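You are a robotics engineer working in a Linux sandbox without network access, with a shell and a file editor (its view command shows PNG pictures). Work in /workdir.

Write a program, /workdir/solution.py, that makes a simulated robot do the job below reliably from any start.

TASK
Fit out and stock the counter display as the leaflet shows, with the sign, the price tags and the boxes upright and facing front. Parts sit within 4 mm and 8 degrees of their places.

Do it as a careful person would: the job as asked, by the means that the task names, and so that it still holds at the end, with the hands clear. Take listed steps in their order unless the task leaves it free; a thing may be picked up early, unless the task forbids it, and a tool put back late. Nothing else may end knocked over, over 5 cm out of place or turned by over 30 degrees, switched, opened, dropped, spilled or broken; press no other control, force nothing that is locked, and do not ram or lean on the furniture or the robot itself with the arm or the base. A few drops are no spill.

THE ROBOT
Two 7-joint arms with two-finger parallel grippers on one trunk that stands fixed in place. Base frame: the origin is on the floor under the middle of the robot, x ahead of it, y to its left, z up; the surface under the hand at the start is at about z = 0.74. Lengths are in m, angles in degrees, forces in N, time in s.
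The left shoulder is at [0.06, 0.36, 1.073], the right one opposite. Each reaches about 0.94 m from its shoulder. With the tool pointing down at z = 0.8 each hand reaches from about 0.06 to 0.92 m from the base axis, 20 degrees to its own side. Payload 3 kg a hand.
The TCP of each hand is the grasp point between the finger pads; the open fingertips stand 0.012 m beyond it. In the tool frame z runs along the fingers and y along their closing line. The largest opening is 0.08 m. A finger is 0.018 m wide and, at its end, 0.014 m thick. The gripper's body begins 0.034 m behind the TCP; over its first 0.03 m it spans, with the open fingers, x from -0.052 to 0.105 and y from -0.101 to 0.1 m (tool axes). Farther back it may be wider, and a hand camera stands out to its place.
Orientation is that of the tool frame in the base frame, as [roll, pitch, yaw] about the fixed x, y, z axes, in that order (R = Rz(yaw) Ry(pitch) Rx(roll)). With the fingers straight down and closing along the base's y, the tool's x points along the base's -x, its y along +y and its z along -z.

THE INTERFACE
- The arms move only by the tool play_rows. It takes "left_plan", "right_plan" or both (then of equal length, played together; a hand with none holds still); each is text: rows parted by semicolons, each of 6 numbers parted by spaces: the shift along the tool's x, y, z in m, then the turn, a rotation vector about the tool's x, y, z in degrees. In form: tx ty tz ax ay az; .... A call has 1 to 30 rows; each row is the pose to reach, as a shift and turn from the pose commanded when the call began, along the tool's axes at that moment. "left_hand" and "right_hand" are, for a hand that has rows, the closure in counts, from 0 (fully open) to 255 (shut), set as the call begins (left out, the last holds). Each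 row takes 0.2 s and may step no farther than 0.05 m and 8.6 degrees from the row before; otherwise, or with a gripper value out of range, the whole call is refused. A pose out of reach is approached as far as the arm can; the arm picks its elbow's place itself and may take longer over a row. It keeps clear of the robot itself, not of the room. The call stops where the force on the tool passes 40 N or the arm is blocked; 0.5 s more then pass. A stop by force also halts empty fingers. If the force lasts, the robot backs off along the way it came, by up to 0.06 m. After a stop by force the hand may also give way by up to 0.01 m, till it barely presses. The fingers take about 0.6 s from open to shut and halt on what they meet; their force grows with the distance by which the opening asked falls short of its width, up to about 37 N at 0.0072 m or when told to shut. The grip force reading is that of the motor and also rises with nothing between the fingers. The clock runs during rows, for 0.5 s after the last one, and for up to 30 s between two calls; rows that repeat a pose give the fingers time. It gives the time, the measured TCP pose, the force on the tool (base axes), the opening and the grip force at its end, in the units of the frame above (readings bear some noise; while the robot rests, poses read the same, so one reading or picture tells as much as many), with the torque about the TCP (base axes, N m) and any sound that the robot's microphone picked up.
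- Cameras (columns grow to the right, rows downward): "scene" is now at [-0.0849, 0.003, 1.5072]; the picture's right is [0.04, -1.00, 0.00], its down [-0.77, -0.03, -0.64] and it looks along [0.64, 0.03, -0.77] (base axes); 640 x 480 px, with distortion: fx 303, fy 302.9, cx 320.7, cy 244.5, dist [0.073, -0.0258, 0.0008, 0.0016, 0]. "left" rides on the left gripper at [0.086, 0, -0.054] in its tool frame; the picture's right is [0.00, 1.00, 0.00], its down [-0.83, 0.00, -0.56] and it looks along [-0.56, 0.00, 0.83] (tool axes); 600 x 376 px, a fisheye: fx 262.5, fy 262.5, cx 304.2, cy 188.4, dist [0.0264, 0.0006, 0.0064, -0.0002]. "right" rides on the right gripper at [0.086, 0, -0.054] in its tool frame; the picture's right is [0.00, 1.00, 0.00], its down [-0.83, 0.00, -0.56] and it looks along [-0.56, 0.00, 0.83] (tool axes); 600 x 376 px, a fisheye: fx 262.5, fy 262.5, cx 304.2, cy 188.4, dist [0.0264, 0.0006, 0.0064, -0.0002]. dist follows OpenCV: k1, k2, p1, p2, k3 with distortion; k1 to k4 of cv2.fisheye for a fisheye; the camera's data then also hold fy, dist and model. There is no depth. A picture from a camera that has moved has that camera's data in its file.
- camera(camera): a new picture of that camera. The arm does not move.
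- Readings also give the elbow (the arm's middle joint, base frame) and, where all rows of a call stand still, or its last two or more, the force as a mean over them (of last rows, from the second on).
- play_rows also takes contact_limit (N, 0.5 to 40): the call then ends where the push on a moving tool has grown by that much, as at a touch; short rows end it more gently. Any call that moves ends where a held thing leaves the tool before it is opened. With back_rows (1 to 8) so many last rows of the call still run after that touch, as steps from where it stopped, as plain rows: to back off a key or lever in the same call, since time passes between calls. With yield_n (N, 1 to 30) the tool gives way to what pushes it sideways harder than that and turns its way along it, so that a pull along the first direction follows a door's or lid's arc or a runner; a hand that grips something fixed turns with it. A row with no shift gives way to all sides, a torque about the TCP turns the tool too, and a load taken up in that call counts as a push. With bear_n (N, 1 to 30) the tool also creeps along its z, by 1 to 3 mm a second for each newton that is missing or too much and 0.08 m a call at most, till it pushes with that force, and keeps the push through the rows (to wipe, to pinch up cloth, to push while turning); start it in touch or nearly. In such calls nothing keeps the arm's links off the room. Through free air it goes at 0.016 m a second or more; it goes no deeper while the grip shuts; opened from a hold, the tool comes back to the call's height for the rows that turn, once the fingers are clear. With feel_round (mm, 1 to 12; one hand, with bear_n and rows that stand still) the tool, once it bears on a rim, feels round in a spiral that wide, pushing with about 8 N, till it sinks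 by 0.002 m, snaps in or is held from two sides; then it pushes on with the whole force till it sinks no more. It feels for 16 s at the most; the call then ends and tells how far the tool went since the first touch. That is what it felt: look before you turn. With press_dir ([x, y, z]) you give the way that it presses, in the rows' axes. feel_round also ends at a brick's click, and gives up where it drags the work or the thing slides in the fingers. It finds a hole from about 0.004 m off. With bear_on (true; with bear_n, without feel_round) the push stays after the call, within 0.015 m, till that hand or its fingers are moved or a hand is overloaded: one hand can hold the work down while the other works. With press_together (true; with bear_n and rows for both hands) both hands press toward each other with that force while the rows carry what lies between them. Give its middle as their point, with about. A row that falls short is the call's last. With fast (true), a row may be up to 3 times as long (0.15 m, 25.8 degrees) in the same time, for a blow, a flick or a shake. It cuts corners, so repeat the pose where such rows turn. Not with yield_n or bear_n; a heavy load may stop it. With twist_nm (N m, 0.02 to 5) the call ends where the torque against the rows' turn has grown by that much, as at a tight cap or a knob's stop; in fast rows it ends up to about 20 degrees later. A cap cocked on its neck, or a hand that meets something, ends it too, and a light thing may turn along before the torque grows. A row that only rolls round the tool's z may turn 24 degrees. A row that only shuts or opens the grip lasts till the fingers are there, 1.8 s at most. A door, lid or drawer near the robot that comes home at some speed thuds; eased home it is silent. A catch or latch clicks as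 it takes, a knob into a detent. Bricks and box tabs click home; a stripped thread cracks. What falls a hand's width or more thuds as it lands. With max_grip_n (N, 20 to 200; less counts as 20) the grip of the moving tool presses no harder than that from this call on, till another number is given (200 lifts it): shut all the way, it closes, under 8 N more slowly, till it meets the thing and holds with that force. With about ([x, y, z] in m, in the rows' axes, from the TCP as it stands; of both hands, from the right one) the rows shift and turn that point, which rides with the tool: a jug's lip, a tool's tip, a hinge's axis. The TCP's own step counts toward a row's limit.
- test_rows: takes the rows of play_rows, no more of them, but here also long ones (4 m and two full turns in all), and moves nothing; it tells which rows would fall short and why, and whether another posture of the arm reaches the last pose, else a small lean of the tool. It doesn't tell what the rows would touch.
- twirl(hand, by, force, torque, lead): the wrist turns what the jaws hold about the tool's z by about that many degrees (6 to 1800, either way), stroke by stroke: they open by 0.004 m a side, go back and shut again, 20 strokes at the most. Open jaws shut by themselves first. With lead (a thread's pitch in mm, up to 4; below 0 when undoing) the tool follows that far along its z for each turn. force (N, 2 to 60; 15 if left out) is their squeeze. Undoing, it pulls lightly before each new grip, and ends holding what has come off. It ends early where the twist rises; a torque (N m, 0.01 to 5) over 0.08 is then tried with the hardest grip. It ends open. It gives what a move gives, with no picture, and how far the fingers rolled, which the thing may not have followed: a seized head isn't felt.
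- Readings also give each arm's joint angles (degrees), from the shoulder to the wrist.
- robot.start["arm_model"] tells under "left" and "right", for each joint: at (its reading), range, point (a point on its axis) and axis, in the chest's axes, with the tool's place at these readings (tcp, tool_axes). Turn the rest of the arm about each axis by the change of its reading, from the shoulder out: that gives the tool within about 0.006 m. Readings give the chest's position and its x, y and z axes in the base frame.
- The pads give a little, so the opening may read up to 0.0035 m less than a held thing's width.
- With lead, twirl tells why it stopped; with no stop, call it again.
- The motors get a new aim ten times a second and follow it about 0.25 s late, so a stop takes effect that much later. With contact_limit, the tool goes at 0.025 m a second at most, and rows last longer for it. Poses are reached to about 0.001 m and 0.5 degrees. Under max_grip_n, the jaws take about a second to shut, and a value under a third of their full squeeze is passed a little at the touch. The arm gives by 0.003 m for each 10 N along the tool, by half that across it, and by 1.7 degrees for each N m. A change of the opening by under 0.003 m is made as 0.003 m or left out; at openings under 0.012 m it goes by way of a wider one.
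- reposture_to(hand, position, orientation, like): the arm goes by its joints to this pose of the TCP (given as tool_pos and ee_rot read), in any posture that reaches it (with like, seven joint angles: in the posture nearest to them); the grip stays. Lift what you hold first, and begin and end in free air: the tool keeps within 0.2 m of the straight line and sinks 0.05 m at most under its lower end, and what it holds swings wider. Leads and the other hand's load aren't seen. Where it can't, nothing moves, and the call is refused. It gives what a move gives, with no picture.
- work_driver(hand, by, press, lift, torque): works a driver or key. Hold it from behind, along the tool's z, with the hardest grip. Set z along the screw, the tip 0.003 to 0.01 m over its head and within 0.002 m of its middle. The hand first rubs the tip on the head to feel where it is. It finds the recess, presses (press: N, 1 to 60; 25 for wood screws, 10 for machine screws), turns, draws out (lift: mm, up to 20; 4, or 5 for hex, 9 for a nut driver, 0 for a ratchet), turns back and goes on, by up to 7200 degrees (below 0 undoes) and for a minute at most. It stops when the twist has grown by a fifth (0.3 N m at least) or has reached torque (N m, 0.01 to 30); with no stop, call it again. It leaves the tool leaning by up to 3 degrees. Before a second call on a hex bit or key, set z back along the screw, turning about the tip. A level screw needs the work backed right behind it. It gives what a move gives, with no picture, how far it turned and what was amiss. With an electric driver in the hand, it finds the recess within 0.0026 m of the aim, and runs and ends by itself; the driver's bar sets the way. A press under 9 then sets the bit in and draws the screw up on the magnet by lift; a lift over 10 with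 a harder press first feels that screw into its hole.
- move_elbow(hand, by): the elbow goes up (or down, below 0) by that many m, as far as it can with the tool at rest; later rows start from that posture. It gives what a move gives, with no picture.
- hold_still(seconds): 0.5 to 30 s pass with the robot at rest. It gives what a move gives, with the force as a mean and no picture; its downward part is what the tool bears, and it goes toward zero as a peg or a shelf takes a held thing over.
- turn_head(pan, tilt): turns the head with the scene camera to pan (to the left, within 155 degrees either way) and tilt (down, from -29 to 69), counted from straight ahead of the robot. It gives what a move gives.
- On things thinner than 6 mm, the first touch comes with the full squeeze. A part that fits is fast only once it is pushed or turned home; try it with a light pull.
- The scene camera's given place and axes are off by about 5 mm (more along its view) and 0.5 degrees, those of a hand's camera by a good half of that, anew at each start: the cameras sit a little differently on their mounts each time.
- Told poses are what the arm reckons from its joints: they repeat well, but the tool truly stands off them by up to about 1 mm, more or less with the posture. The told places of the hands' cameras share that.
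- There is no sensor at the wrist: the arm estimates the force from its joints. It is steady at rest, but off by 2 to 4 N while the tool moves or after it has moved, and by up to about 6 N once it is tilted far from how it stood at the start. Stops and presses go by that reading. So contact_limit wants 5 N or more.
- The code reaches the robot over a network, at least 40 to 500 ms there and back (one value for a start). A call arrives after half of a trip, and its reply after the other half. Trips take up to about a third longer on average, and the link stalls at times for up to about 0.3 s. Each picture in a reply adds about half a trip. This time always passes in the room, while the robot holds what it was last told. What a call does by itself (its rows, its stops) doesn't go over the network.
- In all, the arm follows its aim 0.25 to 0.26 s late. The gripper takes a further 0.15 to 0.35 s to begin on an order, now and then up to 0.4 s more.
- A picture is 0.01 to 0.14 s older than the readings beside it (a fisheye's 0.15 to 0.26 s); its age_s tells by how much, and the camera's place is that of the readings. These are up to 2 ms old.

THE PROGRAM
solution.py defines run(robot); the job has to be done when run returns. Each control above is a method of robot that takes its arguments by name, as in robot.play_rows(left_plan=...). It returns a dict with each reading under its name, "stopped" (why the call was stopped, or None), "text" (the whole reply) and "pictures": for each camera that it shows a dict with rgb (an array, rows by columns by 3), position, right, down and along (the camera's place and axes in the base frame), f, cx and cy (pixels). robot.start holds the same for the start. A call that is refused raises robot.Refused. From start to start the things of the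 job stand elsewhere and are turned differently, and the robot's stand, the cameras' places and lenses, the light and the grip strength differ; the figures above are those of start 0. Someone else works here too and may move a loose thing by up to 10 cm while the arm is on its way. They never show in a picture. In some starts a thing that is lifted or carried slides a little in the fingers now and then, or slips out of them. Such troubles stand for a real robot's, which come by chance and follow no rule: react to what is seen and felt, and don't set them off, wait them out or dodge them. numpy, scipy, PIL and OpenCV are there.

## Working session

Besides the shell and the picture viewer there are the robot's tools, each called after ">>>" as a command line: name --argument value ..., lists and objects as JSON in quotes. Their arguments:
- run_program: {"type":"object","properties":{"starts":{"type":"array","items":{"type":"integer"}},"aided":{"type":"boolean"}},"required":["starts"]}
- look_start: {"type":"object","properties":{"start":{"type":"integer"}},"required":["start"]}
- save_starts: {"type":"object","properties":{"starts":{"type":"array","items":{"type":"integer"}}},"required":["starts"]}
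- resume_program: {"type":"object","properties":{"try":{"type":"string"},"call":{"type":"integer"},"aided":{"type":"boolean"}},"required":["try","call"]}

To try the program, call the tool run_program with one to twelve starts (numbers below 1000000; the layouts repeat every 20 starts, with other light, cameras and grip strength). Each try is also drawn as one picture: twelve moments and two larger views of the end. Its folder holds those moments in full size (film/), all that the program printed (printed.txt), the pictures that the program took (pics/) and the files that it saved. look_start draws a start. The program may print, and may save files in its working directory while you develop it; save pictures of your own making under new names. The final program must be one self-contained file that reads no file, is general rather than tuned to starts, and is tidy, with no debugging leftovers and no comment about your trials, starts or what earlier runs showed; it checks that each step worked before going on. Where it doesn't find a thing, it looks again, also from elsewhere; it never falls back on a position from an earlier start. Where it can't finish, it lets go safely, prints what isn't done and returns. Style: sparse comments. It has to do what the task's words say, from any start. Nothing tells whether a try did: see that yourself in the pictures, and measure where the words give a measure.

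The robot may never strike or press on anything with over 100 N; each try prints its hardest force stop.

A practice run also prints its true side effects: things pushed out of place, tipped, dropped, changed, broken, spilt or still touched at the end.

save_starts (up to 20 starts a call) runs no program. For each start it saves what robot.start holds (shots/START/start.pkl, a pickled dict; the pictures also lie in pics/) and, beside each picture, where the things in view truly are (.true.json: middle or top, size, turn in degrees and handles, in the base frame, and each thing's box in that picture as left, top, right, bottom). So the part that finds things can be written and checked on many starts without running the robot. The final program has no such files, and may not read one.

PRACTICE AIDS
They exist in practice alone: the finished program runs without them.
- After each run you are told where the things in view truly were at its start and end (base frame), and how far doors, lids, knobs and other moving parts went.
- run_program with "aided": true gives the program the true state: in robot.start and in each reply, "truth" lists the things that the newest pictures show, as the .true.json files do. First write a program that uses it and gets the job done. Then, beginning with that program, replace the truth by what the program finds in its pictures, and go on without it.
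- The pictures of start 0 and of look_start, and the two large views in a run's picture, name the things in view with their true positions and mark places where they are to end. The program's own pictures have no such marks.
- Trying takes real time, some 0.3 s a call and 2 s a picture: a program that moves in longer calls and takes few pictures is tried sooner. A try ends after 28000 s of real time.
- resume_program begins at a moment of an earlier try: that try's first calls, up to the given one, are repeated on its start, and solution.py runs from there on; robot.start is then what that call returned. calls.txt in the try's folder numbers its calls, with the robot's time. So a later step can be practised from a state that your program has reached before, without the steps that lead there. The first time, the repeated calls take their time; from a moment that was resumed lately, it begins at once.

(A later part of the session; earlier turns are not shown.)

```bash
cd /workdir && wc -l src/*.py && cat src/p1_model.py && cat src/p3_plan.py
```

```text
  220 src/p1_model.py
  507 src/p2_vision.py
  245 src/p3_plan.py
  152 src/p4_body.py
  220 src/p5_room.py
  326 src/p6_job.py
 1670 total
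"""Fits out and stocks the counter display as its leaflet shows."""
from collections import namedtuple
from contextlib import suppress
from itertools import chain, cycle, product

import cv2
import numpy as np
from numpy.linalg import inv, norm
from scipy.ndimage import gaussian_filter1d, map_coordinates
from scipy.spatial.transform import Rotation

MM = 0.001
DEG = np.pi / 180
TABLE = 0.74
OPEN = 0.08
HANDS = ('left', 'right')
RANDOM = np.random.default_rng(0)


# ---------------------------------------------------------------- geometry

def frame(p=(0, 0, 0), R=np.eye(3)):
    T = np.eye(4)
    T[:3, :3], T[:3, 3] = R, p
    return T


def frames(p, R):
    T = np.tile(np.eye(4), (len(R), 1, 1))
    T[:, :3, :3], T[:, :3, 3] = R, p
    return T


def turns(axes, degrees):
    return Rotation.from_euler(axes, np.reshape(degrees, (-1, len(axes))), degrees=True).as_matrix()


def shift(x=0, y=0, z=0):
    return frame((x, y, z))


def turn(axis, degrees):
    i = 'xyz'.index(axis)
    j, k = (i + 1) % 3, (i + 2) % 3
    T = np.eye(4)
    T[j, j] = T[k, k] = np.cos(degrees * DEG)
    T[k, j] = np.sin(degrees * DEG)
    T[j, k] = -T[k, j]
    return T


def nudge(d):
    return frame(d[:3], Rotation.from_rotvec(d[3:6]).as_matrix())


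def offset(A, B):
    """Shift and rotation vector that lead from pose A to pose B, in A's axes."""
    T = inv(A) @ B
    return np.r_[T[:3, 3], Rotation.from_matrix(T[:3, :3]).as_rotvec()]


def differ(A, B, mm, degrees):
    d = offset(A, B)
    return norm(d[:3]) > mm * MM or norm(d[3:]) > degrees * DEG


def blend(A, B, t):
    return A @ nudge(offset(A, B) * t)


def apply(T, P):
    return np.asarray(P) @ T[:3, :3].T + T[:3, 3]


def unit(v):
    return v / (norm(v, axis=-1, keepdims=True) + 1e-12)


def heading(T):
    return np.arctan2(T[1, 0], T[0, 0]) / DEG


def level(T):
    return shift(*T[:3, 3]) @ turn('z', heading(T))


DOWN = turn('y', 180)

# A box, or if round a cylinder along its x axis.
Solid = namedtuple('Solid', 'pose half round', defaults=[False])


def block(x0, x1, y0, y1, z0, z1):
    lo, hi = np.array([x0, y0, z0]) * MM, np.array([x1, y1, z1]) * MM
    return Solid(frame((lo + hi) / 2), abs(hi - lo) / 2)


def placed(T, solids):
    return [s._replace(pose=T @ s.pose) for s in solids]


# ---------------------------------------------------------------- the kit
# A thing's x runs along it, its z up, and its printed front faces -y.

Kind = namedtuple('Kind', 'name form colour half')


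def kind(name, form, colour, *size):
    return Kind(name, form, colour, tuple(s * MM / 2 for s in size))


DIVIDER = kind('divider', 'plate', 'blue', 110, 4, 68)
SIGN = kind('sign', 'plate', 'orange', 200, 3, 150)
TAGS = {c: kind(c + ' tag', 'plate', c, 72, 3, 58) for c in ('yellow', 'green', 'white', 'red')}
BOX = kind('box', 'box', 'yellow', 200, 45, 45)
GREEN, RED, SILVER = (kind(c + ' roll', 'roll', c, 198.5, 46, 46) for c in ('green', 'red', 'silver'))
BEVEL = 3.5 * MM


class Thing:
    def __init__(self, kind, pose):
        self.kind, self.pose = kind, pose

    @property
    def solid(self):
        return Solid(self.pose, np.array(self.kind.half), self.kind.form == 'roll')

    @property
    def toppled(self):
        return self.kind.form == 'plate' and abs(self.pose[2, 1]) > np.sin(15 * DEG)


def tipped(kind, end, degrees):
    """The move that tips a thing up about the foot of its end 1 or -1."""
    foot = shift(end * kind.half[0], 0, -kind.half[2])
    return foot @ turn('y', end * degrees) @ inv(foot)


# The display's x runs to the right, its y to the back and its z up from the table; in mm.
LOWER, UPPER = (-73.1, 24.8), (74.8, 85.4)
LOWER_TAGS, UPPER_TAGS, SIGN_SLOT = (-145.7, 9.8), (2.2, 70), (147.3, 85)
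BAY = 112.5

HOLDERS = [block(-6.2, 6.2, y - 60, y + 60, z, z + 15) for y, z in (LOWER, UPPER)]
HOLDERS += [block(x - 41, x + 41, y - 5.7, y + 5.7, z, z + 15)
            for x in (-BAY, BAY) for y, z in (LOWER_TAGS, UPPER_TAGS)]
HOLDERS += [block(-105, 105, SIGN_SLOT[0] - 5.6, SIGN_SLOT[0] + 5.6, 85, 114.6)]
BASE = [block(-222, 222, -153.5, 153.5, 0, 9.6)]
TIERS = [block(-222, 222, -140, -4, 10, LOWER[1]), block(-222, 222, -4, 153, 10, 70),
         block(-222, 222, 8.1, 153, 70, UPPER[1])]
WALLS = [block(s * 218.5, s * 222, y - 64, y + 64, z, z + 30) for s in (-1, 1) for y, z in (LOWER, UPPER)]
DISPLAY = HOLDERS + BASE + TIERS + WALLS

LEAFLET = Solid(turn('x', -27.5) @ shift(z=0.15), np.array([0.21, 0.005, 0.15]))

Place = namedtuple('Place', 'name kind pose')


def seat_pose(kind, x, y, foot):
    return shift(x * MM, y * MM, (foot - 0.8) * MM + kind.half[2])


def leaflet_steps():
    """The places of all parts on the display, in the leaflet's order."""
    steps = []

    def add(name, kind, x, y, foot, yaw=0):
        steps.append(Place(name, kind, seat_pose(kind, x, y, foot) @ turn('z', yaw)))

    def pair(name, kind, x, tier, spread):
        add(name + ', back', kind, x, tier[0] + spread, tier[1])
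        add(name + ', front', kind, x, tier[0] - spread, tier[1])

    def top_roll(kind, x, tier):
        add(kind.name + ', top', kind, x, tier[0], tier[1] + 34)

    add('upper divider', DIVIDER, 0, *UPPER, yaw=90)
    add('lower divider', DIVIDER, 0, *LOWER, yaw=90)
    add('sign', SIGN, 0, *SIGN_SLOT)
    for colour, x, row in (('yellow', -BAY, UPPER_TAGS), ('green', BAY, UPPER_TAGS),
                           ('white', -BAY, LOWER_TAGS), ('red', BAY, LOWER_TAGS)):
        add(colour + ' tag', TAGS[colour], x, *row)
    pair('box', BOX, -BAY, UPPER, 30.75)
    pair('top box', BOX, -BAY, (UPPER[0], UPPER[1] + 45), 30.75)
    pair(GREEN.name, GREEN, BAY, UPPER, 31)
    top_roll(GREEN, BAY, UPPER)
    pair(RED.name, RED, BAY, LOWER, 31)
    pair(SILVER.name, SILVER, -BAY, LOWER, 31)
    top_roll(RED, BAY, LOWER)
    top_roll(SILVER, -BAY, LOWER)
    return steps


# ---------------------------------------------------------------- the hand

CAMERA = frame((0.086, 0, -0.054), np.array([[0, 1, 0], [-0.8264, 0, -0.563], [-0.563, 0, 0.8264]]).T)
PALM = [block(-20, 20, -101, 101, -66, -34), block(-31, 31, -103, 103, -110, -66)]
WRIST = [block(20, 113, -16, 16, -110, -45), block(-53, -20, -16, 16, -85, -45),
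         block(-26, 26, -103, 103, -155, -110), block(-26, 26, -46, 46, -260, -110),
         block(-38, 38, -37, 37, -260, -110), block(-46, 46, -26, 26, -260, -110)]


def other(hand):
    return HANDS[1 - HANDS.index(hand)]


def fingers(opening):
    y = opening / MM / 2
    return [block(-w, w, s * y, s * (y + thick), z0, z1) for s in (-1, 1)
            for w, thick, z0, z1 in ((9, 14.5, -7, 12), (9, 17.5, -12, -7), (10, 21, -18, -12), (11, 26, -34, -18))]


def pads(opening):
    y = opening / MM / 2
    return [block(-8.4, 8.6, s * (y - 0.2), s * (y + 8.9), -4.8, 11) for s in (-1, 1)]


def hand_solids(opening):
    return fingers(opening) + PALM + WRIST


# ---------------------------------------------------------------- reach and clearance

RULED_OUT = 40


class Arm:
    """One arm's kinematics, with the elbow kept up."""

    def __init__(self, start, hand):
        model = start['arm_model'][hand]
        chest = frame(start['chest position'], np.array(start['chest axes']).T)
        self.points = apply(chest, model['point'])
        self.axes = unit(np.array(model['axis']) @ chest[:3, :3].T)
        self.home = chest @ frame(model['tcp'], np.array(model['tool_axes']).T)
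        self.zero = np.array(model['at']) * DEG
        self.low, self.high = (np.array(model['range']) + [6, -6]).T * DEG
        self.low[3] = 36 * DEG
        self.low[2] = self.high[2] = 0
        self.neighbour = apply(chest, start['arm_model'][other(hand)]['point'][0])

    def forward(self, q):
        T, points, axes = np.tile(np.eye(4), (len(q), 1, 1)), [], []
        for point, axis, angle in zip(self.points, self.axes, (q - self.zero).T):
            points.append(T[:, :3, :3] @ point + T[:, :3, 3])
            axes.append(T[:, :3, :3] @ axis)
            R = Rotation.from_rotvec(np.outer(angle, axis)).as_matrix()
            T = T @ frames(point - R @ point, R)
        return T @ self.home, np.stack(points, 1), np.stack(axes, 1)

    def bearings(self, T):
        """The direction from the shoulder to the wrist, and the tool's twist from it."""
        wrist = T[:, :3, 3] - 0.207 * T[:, :3, 2] - self.points[0]
        bearing, M = np.arctan2(wrist[:, 1], wrist[:, 0]), T @ DOWN
        return bearing, np.arctan2(M[:, 1, 0] - M[:, 0, 1], M[:, 0, 0] + M[:, 1, 1]) - bearing

    def solve(self, T):
        """Joint angles that come nearest to each pose, and by how much they miss it."""
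        (bearing, twist), (_, twist0) = self.bearings(T), self.bearings(self.home[None])
        q = np.tile(np.array([0, 25, 0, 100, 0, 55, 0]) * DEG, (len(T), 1))
        q[:, 0] = self.axes[0, 2] * bearing
        middle = (self.low[6] + self.high[6]) / 2
        q[:, 6] = (self.zero[6] + self.axes[6, 2] * (twist - twist0) - middle + np.pi) % (2 * np.pi) - np.pi + middle
        q = q.clip(self.low, self.high)
        for _ in range(16):
            at, points, axes = self.forward(q)
            swing = Rotation.from_matrix(T[:, :3, :3] @ at[:, :3, :3].transpose(0, 2, 1)).as_rotvec()
            error = np.c_[T[:, :3, 3] - at[:, :3, 3], swing]
            J = np.concatenate([np.cross(axes, at[:, None, :3, 3] - points), axes], 2)
            free = np.ones(q.shape)
            for _ in range(2):
                K = J * free[..., None]
                step = np.linalg.solve(K @ K.transpose(0, 2, 1) + 3e-4 * np.eye(7), K @ error[..., None])[..., 0]
                free[((q <= self.low) & (step <= 0)) | ((q >= self.high) & (step >= 0))] = 0
            q = (q + step / np.maximum(abs(step).max(1, keepdims=True) / 0.35, 1)).clip(self.low, self.high)
        return q, norm(error * [1, 1, 1, 0.2, 0.2, 0.2], axis=1)

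    def strain(self, T):
        """A cost for postures near the end of the arm's reach, the end of a joint's travel or the other arm."""
        q, miss = self.solve(T)
        room = np.minimum(q - self.low, self.high - q)[:, [1, 4, 5, 6]].min(1) / DEG
        cost = 3 * ramp(q[:, 3] / DEG, 65, 36) ** 2 + 3 * ramp(room, 20, 0) ** 2 + 3 * ramp(abs(q[:, 4]) / DEG, 40, 130)
        apart = np.min([norm((T[:, :3, 3] - back * T[:, :3, 2] - self.neighbour)[:, :2], axis=1) for back in (0, 0.2)], 0)
        cost += 3 * ramp(apart, 0.35, 0.27) + RULED_OUT * (apart < 0.27)
        cost += 7 * ramp(q[:, 3] / DEG, 45, 36) + ramp(q[:, 3] / DEG, 150, 168)
        return cost + (miss > 0.7 * MM) * (RULED_OUT + 300 * miss)


FAN = np.array([[0, np.cos(a), np.sin(a)] for a in np.arange(9, 180, 9) * DEG])


def clearance(poses, solids, obstacles):
    """For each pose, a lower bound of the gap between unrotated solids carried at it and the obstacles."""
    centres, halves = np.array([s.pose[:3, 3] for s in solids]), np.array([s.half for s in solids])
    size = (norm(centres, axis=1) + norm(halves, axis=1)).max()
    gap = np.full(len(poses), 0.1)
    for obstacle in obstacles:
        T = inv(obstacle.pose) @ poses
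        R = T[:, :3, :3]
        apart = abs(centres @ R.transpose(0, 2, 1) + T[:, None, :3, 3]) - halves @ abs(R).transpose(0, 2, 1)
        near = (apart - obstacle.half).max(2).min(1) < gap
        near &= norm(np.maximum(abs(T[:, :3, 3]) - obstacle.half, 0), axis=1) < size + gap
        if not near.any():
            continue
        T, R = T[near], R[near]
        own = R.transpose(0, 2, 1)
        fixed = np.r_[np.eye(3), FAN] if obstacle.round else np.eye(3)
        crossed = unit(np.cross(own[:, :, None], np.eye(3)).reshape(-1, 9, 3))
        n = np.concatenate([np.broadcast_to(fixed, (len(T), *fixed.shape)), own, crossed], 1)
        if obstacle.round:
            width = abs(n[..., 0]) * obstacle.half[0] + norm(n[..., 1:], axis=2) * obstacle.half[1]
        else:
            width = abs(n) @ obstacle.half
        width = width + (norm(n, axis=2) < 0.5)
        m = n @ R
        apart = abs(m @ centres.T + n @ T[:, :3, 3:]) - abs(m) @ halves.T - width[..., None]
        gap[near] = np.minimum(gap[near], apart.max(1).min(1))
    return gap


def raised(T, height):
    return shift(z=height) @ T


# ---------------------------------------------------------------- choosing grasps

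# pick and grip: the tool's pose in the thing's frame, taking and setting down; wide and slack: the
# openings for that; release: where the thing is let go, just over its seat if the fingers lack room.
Grasp = namedtuple('Grasp', 'cost hand side thing pick grip release wide slack')


def grip_poses(along, height, side, lean, roll):
    spin = turns('x', roll)
    centres = (spin[:, :, 2] * height[:, None] + np.outer(along, [1, 0, 0])) * MM
    return frames(centres, spin @ turns('y', lean)) @ turn('z', side) @ DOWN


def grasp_bounds(kind, bold=False):
    """Limits in mm and degrees of: along, height, lean, roll, roll at the pick, drop, miss to the side."""
    a, _, c = np.array(kind.half) / MM
    if kind.form == 'roll':
        roll, drop, miss = (55, 24, 19) if bold else (45, 11, 9)
        return np.array([[13 - a, a - 13], [3, 6], [-45, 45], [-roll, roll], [-35, 35], [0, drop], [-miss, miss]])
    height, drop = ([c - 22, c - 8], 0) if kind.form == 'plate' else ([c - 20, c - 3], 22)
    return np.array([[11 - a, a - 11], height, [-60, 60], [0, 0], [0, 0], [0, drop], [0, 0]])


def lift_height(kind):
    """How far a thing must rise to be clear of its holder or cradle."""
    return (42 if kind == SIGN else 27) * MM


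def tightness(gap, enough, least):
    """A cost that grows as a gap falls under enough mm, and rules it out under least."""
    gap = gap / MM
    return 4 * np.maximum((enough - gap) / (enough - least), 0) ** 1.5 + RULED_OUT * (gap < least)


def best_opening(tools, openings, obstacles, enough):
    """Of the openings, widest first, the one that leaves the fingers most room, with its cost."""
    costs = np.array([tightness(clearance(tools, fingers(w), obstacles), enough, -1) + 0.3 * k
                      for k, w in enumerate(openings)])
    return costs.min(0), openings[costs.argmin(0)]


def place_costs(arm, kind, goal, side, X, obstacles):
    along, height, lean, roll, _, drop, miss = X.T
    a, width, c = kind.half[0], 2 * kind.half[1], kind.half[2]
    grips = grip_poses(along, height, side, lean, roll)
    release = np.tile(goal, (len(X), 1, 1))
    release[:, :3, 3] += (np.outer(drop, [0, 0, 1]) + np.outer(miss, goal[:3, 1])) * MM
    tools, bare = release @ grips, grip_poses(along, height, side, lean, 0 * roll)
    end = inv(bare @ CAMERA) @ [a if side else -a, 0, c, 1]
    cost = 2 * (along * MM / a) ** 2 + (lean / 30) ** 2 + abs(lean) / 30 + (roll / 40) ** 2 + abs(roll) / 80
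    cost += drop / 30 + 0.1 * abs(height - (4.5 if kind.form == 'roll' else c / MM - 22))
    if kind.form == 'roll':
        cost += drop / 11 + abs(miss) / 8 + 2 * ramp(drop, 11, 24) + 2 * ramp(abs(miss), 9, 19) + RULED_OUT * (abs(miss) > drop)
    # On letting go the jaws swing wide for a moment. A roll that they nudge rolls back, a box stays off its place.
    cost += (12 if kind == BOX else 1) * ramp(clearance(tools, fingers(width + 14 * MM), obstacles), 2 * MM, -3 * MM)
    cost += 2.5 * ramp(np.arctan2(-end[:, 1], end[:, 2]) / DEG, 20, 36)
    cost += tightness(clearance(bare, PALM + WRIST, [Thing(kind, np.eye(4)).solid]), 12, 6)
    cost += tightness(clearance(tools, PALM + WRIST, obstacles), 14, 2.5)
    slacks = width + np.array([14, 9] if kind.form == 'plate' else [10, 6, 2.5]) * MM
    tight, slack = best_opening(tools, slacks, obstacles, 3)
    above = raised(tools, lift_height(kind) + 8 * MM)
    cost += tight + tightness(clearance(above, hand_solids(width), obstacles), 3, 0)
    return cost + np.maximum(arm.strain(tools), arm.strain(above)), grips, release, slack


def pick_costs(arm, thing, side, flip, X, obstacles):
    kind = thing.kind
    picks = turn('z', flip) @ grip_poses(X[:, 0], X[:, 1], side, X[:, 2], X[:, 4])
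    tools = thing.pose @ picks
    wides = 2 * kind.half[1] + np.array([26, 16] if kind.form == 'plate' else [26, 16, 10, 6, 3]) * MM
    cost, wide = best_opening(tools, wides, obstacles, 6)
    cost += tightness(clearance(tools, PALM + WRIST, obstacles), 14, 2.5) + abs(X[:, 4]) / 30
    cost += 2 * norm(tools[:, :2, 3] - arm.points[0, :2], axis=1)
    return cost + np.maximum(arm.strain(tools), arm.strain(raised(tools, lift_height(kind) + 8 * MM))), picks, wide


def search_grasps(arms, things, goal, obstacles, failed, bold):
    """Yields a grasp for each promising hand and side, improved by random search."""
    kind, effort = things[0].kind, 3 if bold else 1
    low, high = grasp_bounds(kind, bold).T
    flips = (0, 180) if kind.form == 'roll' or kind == DIVIDER else (0,)
    around = obstacles(things[0] if len(things) == 1 else None)
    seeds = []
    for (hand, arm), side in product(arms.items(), (0, 180)):
        near = [t for t in things if norm(t.pose[:3, 3] - arm.points[0]) < 1.05]
        if not near:
            continue
        X = RANDOM.uniform(low, high, (effort * (1200 if kind.form == 'roll' else 300), len(low)))
        X[:, 2:] *= RANDOM.choice([0, 1], X[:, 2:].shape, p=[0.35, 0.65])
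        X[:, 5] = np.maximum(X[:, 5], abs(X[:, 6]))
        cost, options = place_costs(arm, kind, goal, side, X, around)[0], []
        order = np.argsort(cost)[:40 * effort]
        for thing, flip in product(near, flips):
            total = cost[order] + pick_costs(arm, thing, side, flip, X[order], obstacles(thing))[0]
            options.append((total.min(), hand, side, thing, flip, X[order[np.argsort(total)[:4 * effort]]]))
        seeds.append(min(options, key=lambda s: s[0]))
    least = min([seed[0] for seed in seeds], default=0)
    for first, hand, side, thing, flip, X in seeds:
        if least < 5 and first > 1.5 * least + 2 + 3 * len(failed):
            continue
        for size in np.geomspace(0.12, 0.015, 3 + 2 * effort):
            mutants = np.repeat(X, 30, 0)
            mutants += RANDOM.normal(size=mutants.shape) * (RANDOM.random(mutants.shape) < 0.5) * size * (high - low)
            X = np.r_[X, mutants.clip(low, high)]
            cost, grips, release, slack = place_costs(arms[hand], kind, goal, side, X, around)
            more, picks, wide = pick_costs(arms[hand], thing, side, flip, X, obstacles(thing))
            order = np.argsort(cost + more)
            X, k = X[order[:4 * effort]], order[0]
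        cost = cost[k] + more[k] + 3 * failed.count((hand, side))
        yield Grasp(cost, hand, side, thing, picks[k], grips[k], release[k], wide[k], slack[k])


def end_grasps(arms, thing, goal, obstacles, failed):
    """Yields grasps that take a toppled tag by its two ends, at a slant from which it can be stood at goal."""
    height, slant, back = RANDOM.uniform((-10, -70, -4), (26, 70, 20), (3000, 3)).T
    edge = grid([0], [0], np.linspace(-1, 1, 59) * thing.kind.half[2] / MM)
    for (hand, arm), side in product(arms.items(), (90, -90)):
        grips = frames(np.outer(height, [0, 0, MM]), turns('x', slant)) @ turn('z', side) @ DOWN
        grips[:, :3, 3] -= grips[:, :3, 2] * back[:, None] * MM
        on_pad = (abs((edge - grips[:, None, :3, 3]) @ grips[:, :3, :3] - [0, 0, 3.5 * MM])[..., ::2] < 8.5 * MM).all(2).sum(1)
        cost = 8 * ramp(on_pad, 15, 0) + RULED_OUT * (on_pad < 3) + abs(height - 16) / 10 + (slant / 40) ** 2
        for pose in (thing.pose, goal):
            tools = pose @ grips
            cost += tightness(clearance(tools, fingers(OPEN), obstacles), 4, 1)
            cost += tightness(clearance(tools, PALM + WRIST, obstacles + [Thing(thing.kind, pose).solid]), 10, 2.5)
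        best = np.argsort(cost)[:200]
        cost = cost[best] + arm.strain(thing.pose @ grips[best]) + arm.strain(goal @ grips[best])
        grip = grips[best[cost.argmin()]]
        yield Grasp(cost.min() + 3 * failed.count((hand, side)), hand, side, thing, grip, grip, goal, OPEN, OPEN)


def choose_grasp(arms, things, goal, obstacles, failed=()):
    """The best way to take one of the things to goal, or None. obstacles(thing) lists all but that thing."""
    found = []
    if things[0].toppled and things[0].kind in TAGS.values():
        found += end_grasps(arms, things[0], goal, obstacles(things[0]), failed)
    else:
        for bold in (False, True):
            if not any(grasp.cost < 7 for grasp in found):
                found += search_grasps(arms, things, goal, obstacles, failed, bold)
    return min((grasp for grasp in found if grasp.cost < RULED_OUT), key=lambda grasp: grasp.cost, default=None)
```

```bash
cd /workdir && cat src/p6_job.py
```

```text
# ---------------------------------------------------------------- the job

# Where a hand holds a thing up, and where the other hand then looks at it from the side.
SHOW = {hand: shift(0.42, s * 0.13, 1.16) @ DOWN for hand, s in zip(HANDS, (1, -1))}
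PEER = {hand: shift(0.42, s * 0.06, 1.17) @ turn('z', -s * 90) @ turn('y', -40) @ DOWN for hand, s in zip(HANDS, (1, -1))}
DITHERS = [shift(y=y * MM) for y in (0, 1.5, -1.5, 3, -3)]


class DisplayMoved(Setback):
    pass


class Stuck(Exception):
    """The job can't go on."""


def withdrawn(tool, kind, distance):
    return tool @ shift(z=-distance) if kind.form == 'roll' else raised(tool, distance)


class Carry:
    """One thing, from the fingers' closing on it till they let go."""

    def __init__(self, room, grasp):
        self.room, self.body, self.grasp = room, room.body, grasp
        self.hand, self.thing, self.kind = grasp.hand, grasp.thing, grasp.thing.kind
        self.clear, self.dithers = lift_height(self.kind) + 8 * MM, cycle(DITHERS)
        self.body.grip(self.hand, 0)
        self.grip = inv(self.thing.pose) @ self.body.tool(self.hand)
        self.across = abs(grasp.pick[:3, 1]).argmax()
        self.grip[self.across, 3] = grasp.pick[self.across, 3]
        self.first_grip, self.first_view = self.grip, self.body.look(self.hand)
        dev('gripped', room, self.first_view, self.thing, self.grip)  #DEV

    @property
    def held(self):
        return self.body.opening(self.hand) > 0.8 * self.kind.half[1]

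    @property
    def pose(self):
        return self.body.tool(self.hand) @ inv(self.grip)

    def check(self):
        if not self.held:
            raise Setback('the fingers are empty')

    def headroom(self, tool):
        """How high over this pose the thing is clear even if it has slid down, as far as the arm reaches."""
        heights = self.clear + np.array([45, 30, 15]) * MM
        return next((h for h in heights if self.body.reaches(self.hand, raised(tool, h))), self.clear)

    def rise(self):
        tool = self.body.tool(self.hand)
        self.body.line(self.hand, raised(tool, self.headroom(tool)))
        self.check()

    def bring(self, tool):
        """Carries the thing through free air, leaving room for it to slide."""
        load = Solid(inv(self.grip) @ shift(z=-12 * MM), np.array(self.kind.half) + [0, 0, 12 * MM])
        if self.kind.form == 'roll':
            load = load._replace(pose=inv(self.body.tool(self.hand)) @ raised(level(self.pose), -12 * MM))
        self.body.travel(self.hand, tool, self.room.obstacles(self.thing), load)
        self.check()

    def watch(self):
        """Takes a picture and notes how the thing now sits in the fingers."""
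        view = self.body.look(self.hand)
        self.check()
        if self.across == 0:
            fit = fit_thing([view], Thing(self.kind, self.pose), [], spread(0.5, 2, 2, 3, 0.5, 0.5), (9, 6, 4, 3, 2))
            dev('shown', self.room, view, Thing(self.kind, self.pose), fit)  #DEV
            if fit.support > 0.7:
                self.grip = inv(fit.pose) @ view.tool
        elif self.kind.form == 'plate':
            self.grip = fit_held_plate(view, self.kind, self.grip, spread(4, 1, 0.7, 0.3, 0.7, 0.3))
        else:
            move, match = slide(self.first_view, view, self.kind, self.first_grip)
            dev('slide', self.room, move, match)  #DEV
            if match > 0.6 and differ(np.eye(4), move, 1.5, 1.5):
                self.grip = self.first_grip @ inv(move)
        dev('watch', self.room, view, self.thing, self.grip)  #DEV
        return view

    def show(self):
        """Holds the thing up for the other hand's camera, to see how it sits in the fingers."""
        body, looker = self.body, other(self.hand)
        self.bring(SHOW[self.hand])
        hand = placed(body.tool(self.hand), hand_solids(body.opening(self.hand)))
        body.travel(looker, PEER[looker], self.room.obstacles(self.thing) + hand)
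        starts = [shift(x * MM, 0, z * MM) @ turn('y', pitch) for x, z, pitch in product((0, -9, 9), (0, -8, -16), (0, -9, 9))]
        view = body.look(looker)
        fit = refit([view], Thing(self.kind, self.pose), hand, spread(6, 0.3, 6, 0, 6, 0), starts[1:])
        dev('shown', self.room, view, Thing(self.kind, self.pose), fit)  #DEV
        if fit.support > 0.5:
            self.grip = inv(fit.pose) @ body.tool(self.hand)
            self.first_grip, self.first_view = self.grip, body.look(self.hand)
        self.room.park(looker)

    def sight(self, target):
        """The target as a new picture shows it, if it lies on the display."""
        room = self.room
        if not room.on_display(target):
            return target
        view = self.watch()
        ends = apply(target, np.outer((-1, 1), [self.kind.half[0], 0, 0]) - [0, 0, self.kind.half[2]])
        blockers = [t.solid for t in room.things if t is not self.thing]
        blockers.append(Solid(self.pose, np.array(self.kind.half) + 2 * MM))
        fit = fit_display(view, room.display, blockers, ends[(ends @ view.tool[:3, 0]).argmax()])
        dev('sight', room, fit)  #DEV
        if fit.support < 0.3:
            raise DisplayMoved('the display is not where it was')
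        return fit.pose @ inv(room.display) @ target if self.kind.form == 'plate' else target

    def hover(self, target, height):
        self.body.settle(self.hand, raised(target @ self.grip, height))

    def lower(self, target, height, limit=7):
        """Creeps down till the thing is so high over target; tells how far short a touch stopped it."""
        stride = 2.5 * MM if self.kind.form == 'plate' else 4 * MM
        short = self.body.feel(self.hand, raised(target @ self.grip, height), limit, stride)
        dev('down', self.room, self.hand, self.thing, short)  #DEV
        self.check()
        return short

    def hook(self, aim, rim):
        """Dips one corner of a plate into the slot, slides it to the slot's end and levels it; tells whether it dipped."""
        tilt = tipped(self.kind, 1, 3.5 * MM / self.kind.half[0] / DEG)
        self.lower(aim @ shift(-3.5 * MM) @ tilt, rim + 4 * MM, 10)
        if self.lower(aim @ shift(-3.5 * MM) @ tilt, rim - 5 * MM, 10) > 3 * MM:
            return False
        self.lower(aim @ shift(2 * MM) @ tilt, rim - 5 * MM, 10)
        self.lower(aim @ shift(2 * MM), rim - 6 * MM, 10)
        return True

    def insert(self, aim, target):
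        """Lowers a plate into its slot, corner first if need be; tells how far short it ended."""
        rim = self.clear - 20 * MM
        if self.lower(aim, rim + 6 * MM) > 3 * MM:
            return self.clear
        for straight in [False] if self.kind == SIGN else [True, False, False, False]:
            aim, short = self.sight(target) @ (np.eye(4) if straight else next(self.dithers)), rim
            self.hover(aim, rim + 6 * MM)
            if straight or self.hook(aim, rim):
                short = self.lower(aim, -2 * MM, 10)
                if short > 4.5 * MM:
                    short = self.lower(aim, -2 * MM, 18)
            if not rim - 3 * MM < short < rim + 4.5 * MM:
                break
            self.body.line(self.hand, raised(self.body.tool(self.hand), 8 * MM))
        return short

    def deliver(self, target):
        """Takes the thing from where it is to target; if it won't go down there, looks at the grip and tries again."""
        if not self.held or abs(self.body.opening(self.hand) - 2 * self.kind.half[self.across]) > 8 * MM:
            raise Setback('the fingers missed it')
        for attempt in range(3):
            self.rise()
            if attempt and self.across:
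                self.show()
            elif self.kind.form != 'plate' or self.across == 0:
                self.watch()
            height = self.headroom(target @ self.grip)
            self.bring(raised(target @ self.grip, height))
            aim = self.sight(target)
            self.hover(aim, height)
            short = self.insert(aim, target) if self.kind.form == 'plate' else self.lower(aim, -0.5 * MM)
            if short < (12 if attempt else 6) * MM:
                return
        raise Setback('it does not go into its place')

    def let_go(self, opening):
        self.body.grip(self.hand, opening)
        dev('open', self.room, self.hand, self.thing)  #DEV
        self.body.line(self.hand, withdrawn(self.body.tool(self.hand), self.kind, 35 * MM), stride=0.008)

    def put_back(self):
        """Returns the thing to where it came from, or else sets it down where it is."""
        if differ(self.pose, self.thing.pose, 2, 10):
            try:
                self.deliver(self.thing.pose)
            except Setback:
                self.body.feel(self.hand, raised(self.body.tool(self.hand), footing(self.kind) - self.pose[2, 3]), 12)
        self.let_go(self.grasp.wide)


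class Job:
    def __init__(self, robot):
        self.steps, self.done, self.emptied = leaflet_steps(), {}, []
        self.failed, self.way = [], (HANDS[0], 0)
        self.body = Body(robot)
        self.room = Room(self.body, [place.kind for place in self.steps])

    def stock(self, kind):
        """The things to choose from; a stray one on the display comes first."""
        things = [t for t in self.room.things if t.kind == kind and t not in self.done.values()]
        return [t for t in things if self.room.on_display(t.pose)] or things

    def stopovers(self, kind):
        """Free spots for changing hands or grips: a front cradle, or an emptied slot of the rack."""
        if kind.form == 'plate':
            poses = [t.pose for t in self.emptied if t.kind.half == kind.half]
        else:
            poses = [self.room.display @ seat_pose(kind, x, LOWER[0] - 31, LOWER[1]) for x in (-BAY, BAY)]
        spots = [Thing(kind, pose) for pose in poses]
        return [spot for spot in spots if not any(overlap(spot, thing) for thing in self.room.things)]

    def plan(self, place):
        """A grasp and the move's goal: the place, or a stopover from which the place is easier to serve."""
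        room, arms, kind = self.room, self.body.arms, place.kind
        if not self.stock(kind) and not room.search(kind):
            raise Stuck(f'the {kind.name} was not found')
        things, goal = self.stock(kind), room.display @ place.pose
        grasp = choose_grasp(arms, things, goal, room.obstacles, self.failed)
        cost = grasp.cost if grasp else RULED_OUT
        if cost > 13 and not room.on_display(things[0].pose):
            for stopover in self.stopovers(kind):
                first = choose_grasp(arms, things, stopover.pose, room.obstacles, self.failed)
                second = first and choose_grasp(arms, [stopover], goal, lambda _: room.obstacles(first.thing))
                if second and max(first.cost, second.cost) + 3 < cost:
                    return first, stopover.pose
        if not grasp:
            room.confirm(things[0], HANDS, 0)
            raise Setback('no hand can take it there')
        return grasp, goal

    def approach(self, place):
        """Brings the open fingers just over a thing for this place, once it is seen to be there."""
        room, body, grasp, doubted = self.room, self.body, None, False
        for _ in range(6):
            if not grasp:
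                grasp, goal = self.plan(place)
                dev('grasp', room, place, grasp, goal)  #DEV
            hand, thing, planned, self.way = grasp.hand, grasp.thing, grasp.thing.pose, (grasp.hand, grasp.side)
            if not room.confirm(thing, [hand], twist(planned @ grasp.pick)) or differ(planned, thing.pose, 6, 4):
                grasp, doubted = None, False
                continue
            above = withdrawn(thing.pose @ grasp.pick, thing.kind, thing.kind.half[2] - grasp.pick[2, 3] + 30 * MM)
            body.grip(hand, grasp.wide)
            room.go(hand, above)
            body.settle(hand, above)
            fit = fit_thing([body.look(hand)], thing, room.blockers(thing), spread(1.5, 2, 0.3, 0, 0, 1), (10, 7, 4, 3, 2))
            dev('near', room, None, thing, fit)  #DEV
            if doubted or (fit.support > 0.42 and fit.ends > 0.3 and not differ(thing.pose, fit.pose, 4, 3)):
                return grasp, goal
            doubted = True
        raise Setback('it is not where it was seen')

    def move(self, place):
        """Carries a thing to this place, or to a stopover on the way."""
        room, body = self.room, self.body
        grasp, goal = self.approach(place)
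        hand, thing = grasp.hand, grasp.thing
        above, tool = body.tool(hand), thing.pose @ grasp.pick
        if body.feel(hand, tool, 7, 4 * MM) > 3 * MM:
            body.line(hand, above)
            raise Setback('the fingers met something')
        body.settle(hand, tool)
        if not room.on_display(thing.pose) and not differ(thing.pose, level(thing.pose), 1, 2):
            self.emptied.append(Thing(thing.kind, thing.pose))
        carry, target = Carry(room, grasp), grasp.release @ grasp.grip @ inv(grasp.pick)
        try:
            carry.deliver(target)
        except Setback as setback:
            dev('note', room, 'CARRY', str(setback))  #DEV
            body.call('hold_still', seconds=1)
            if carry.held:
                carry.put_back()
            else:
                lost = carry.pose
                carry.let_go(grasp.slack)
                if norm((lost - goal)[:2, 3]) < 0.04:
                    thing.pose = goal
                else:
                    room.recover(thing, lost)
            raise
        thing.pose = goal
        carry.let_go(grasp.slack)

    def filled(self, place, tolerance):
        """Looks whether a thing sits well in this place. A plate may lean a little in its slot."""
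        room, seat, hand = self.room, self.room.display @ place.pose, self.way[0]
        for thing in self.stock(place.kind):
            if overlap(thing, Thing(place.kind, seat)):
                if not room.confirm(thing, [hand], twist(self.body.tool(hand))):
                    raise Setback('it is not where it was put')
                error = abs(offset(seat, thing.pose)) * [1, 0.6 if place.kind.form == 'plate' else 1, 1, 1, 1, 1]
                if error[:3].max() < tolerance and error[3:].max() < 5 * DEG:
                    self.done[place.name] = thing
                    return True
                dev('note', room, 'MISPLACED', fmt(offset(seat, thing.pose) / UN))  #DEV
        return False

    def fulfil(self, place):
        self.failed = []
        for attempt in range(8):
            try:
                if self.filled(place, (3.2 if attempt < 3 else 4) * MM):
                    return
                self.move(place)
            except Setback as setback:
                print(f'{place.name}: {setback}')
                dev('note', self.room, 'SETBACK', str(setback))  #DEV
                self.failed.append(self.way)
                if isinstance(setback, DisplayMoved):
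                    self.room.find_display()
        raise Stuck(f'gave up on the {place.name}')

    def work(self):
        self.room.survey()
        for place in self.steps:
            self.fulfil(place)


def run(robot):
    job = Job(robot)
    try:
        job.work()
    except (Setback, Stuck) as reason:
        print('Stopping:', reason)
    for hand in HANDS:
        with suppress(Setback):
            job.room.park(hand)
    left = [place.name for place in job.steps if place.name not in job.done]
    print('Not done: ' + '; '.join(left) if left else 'The display is fitted out and stocked.')
```

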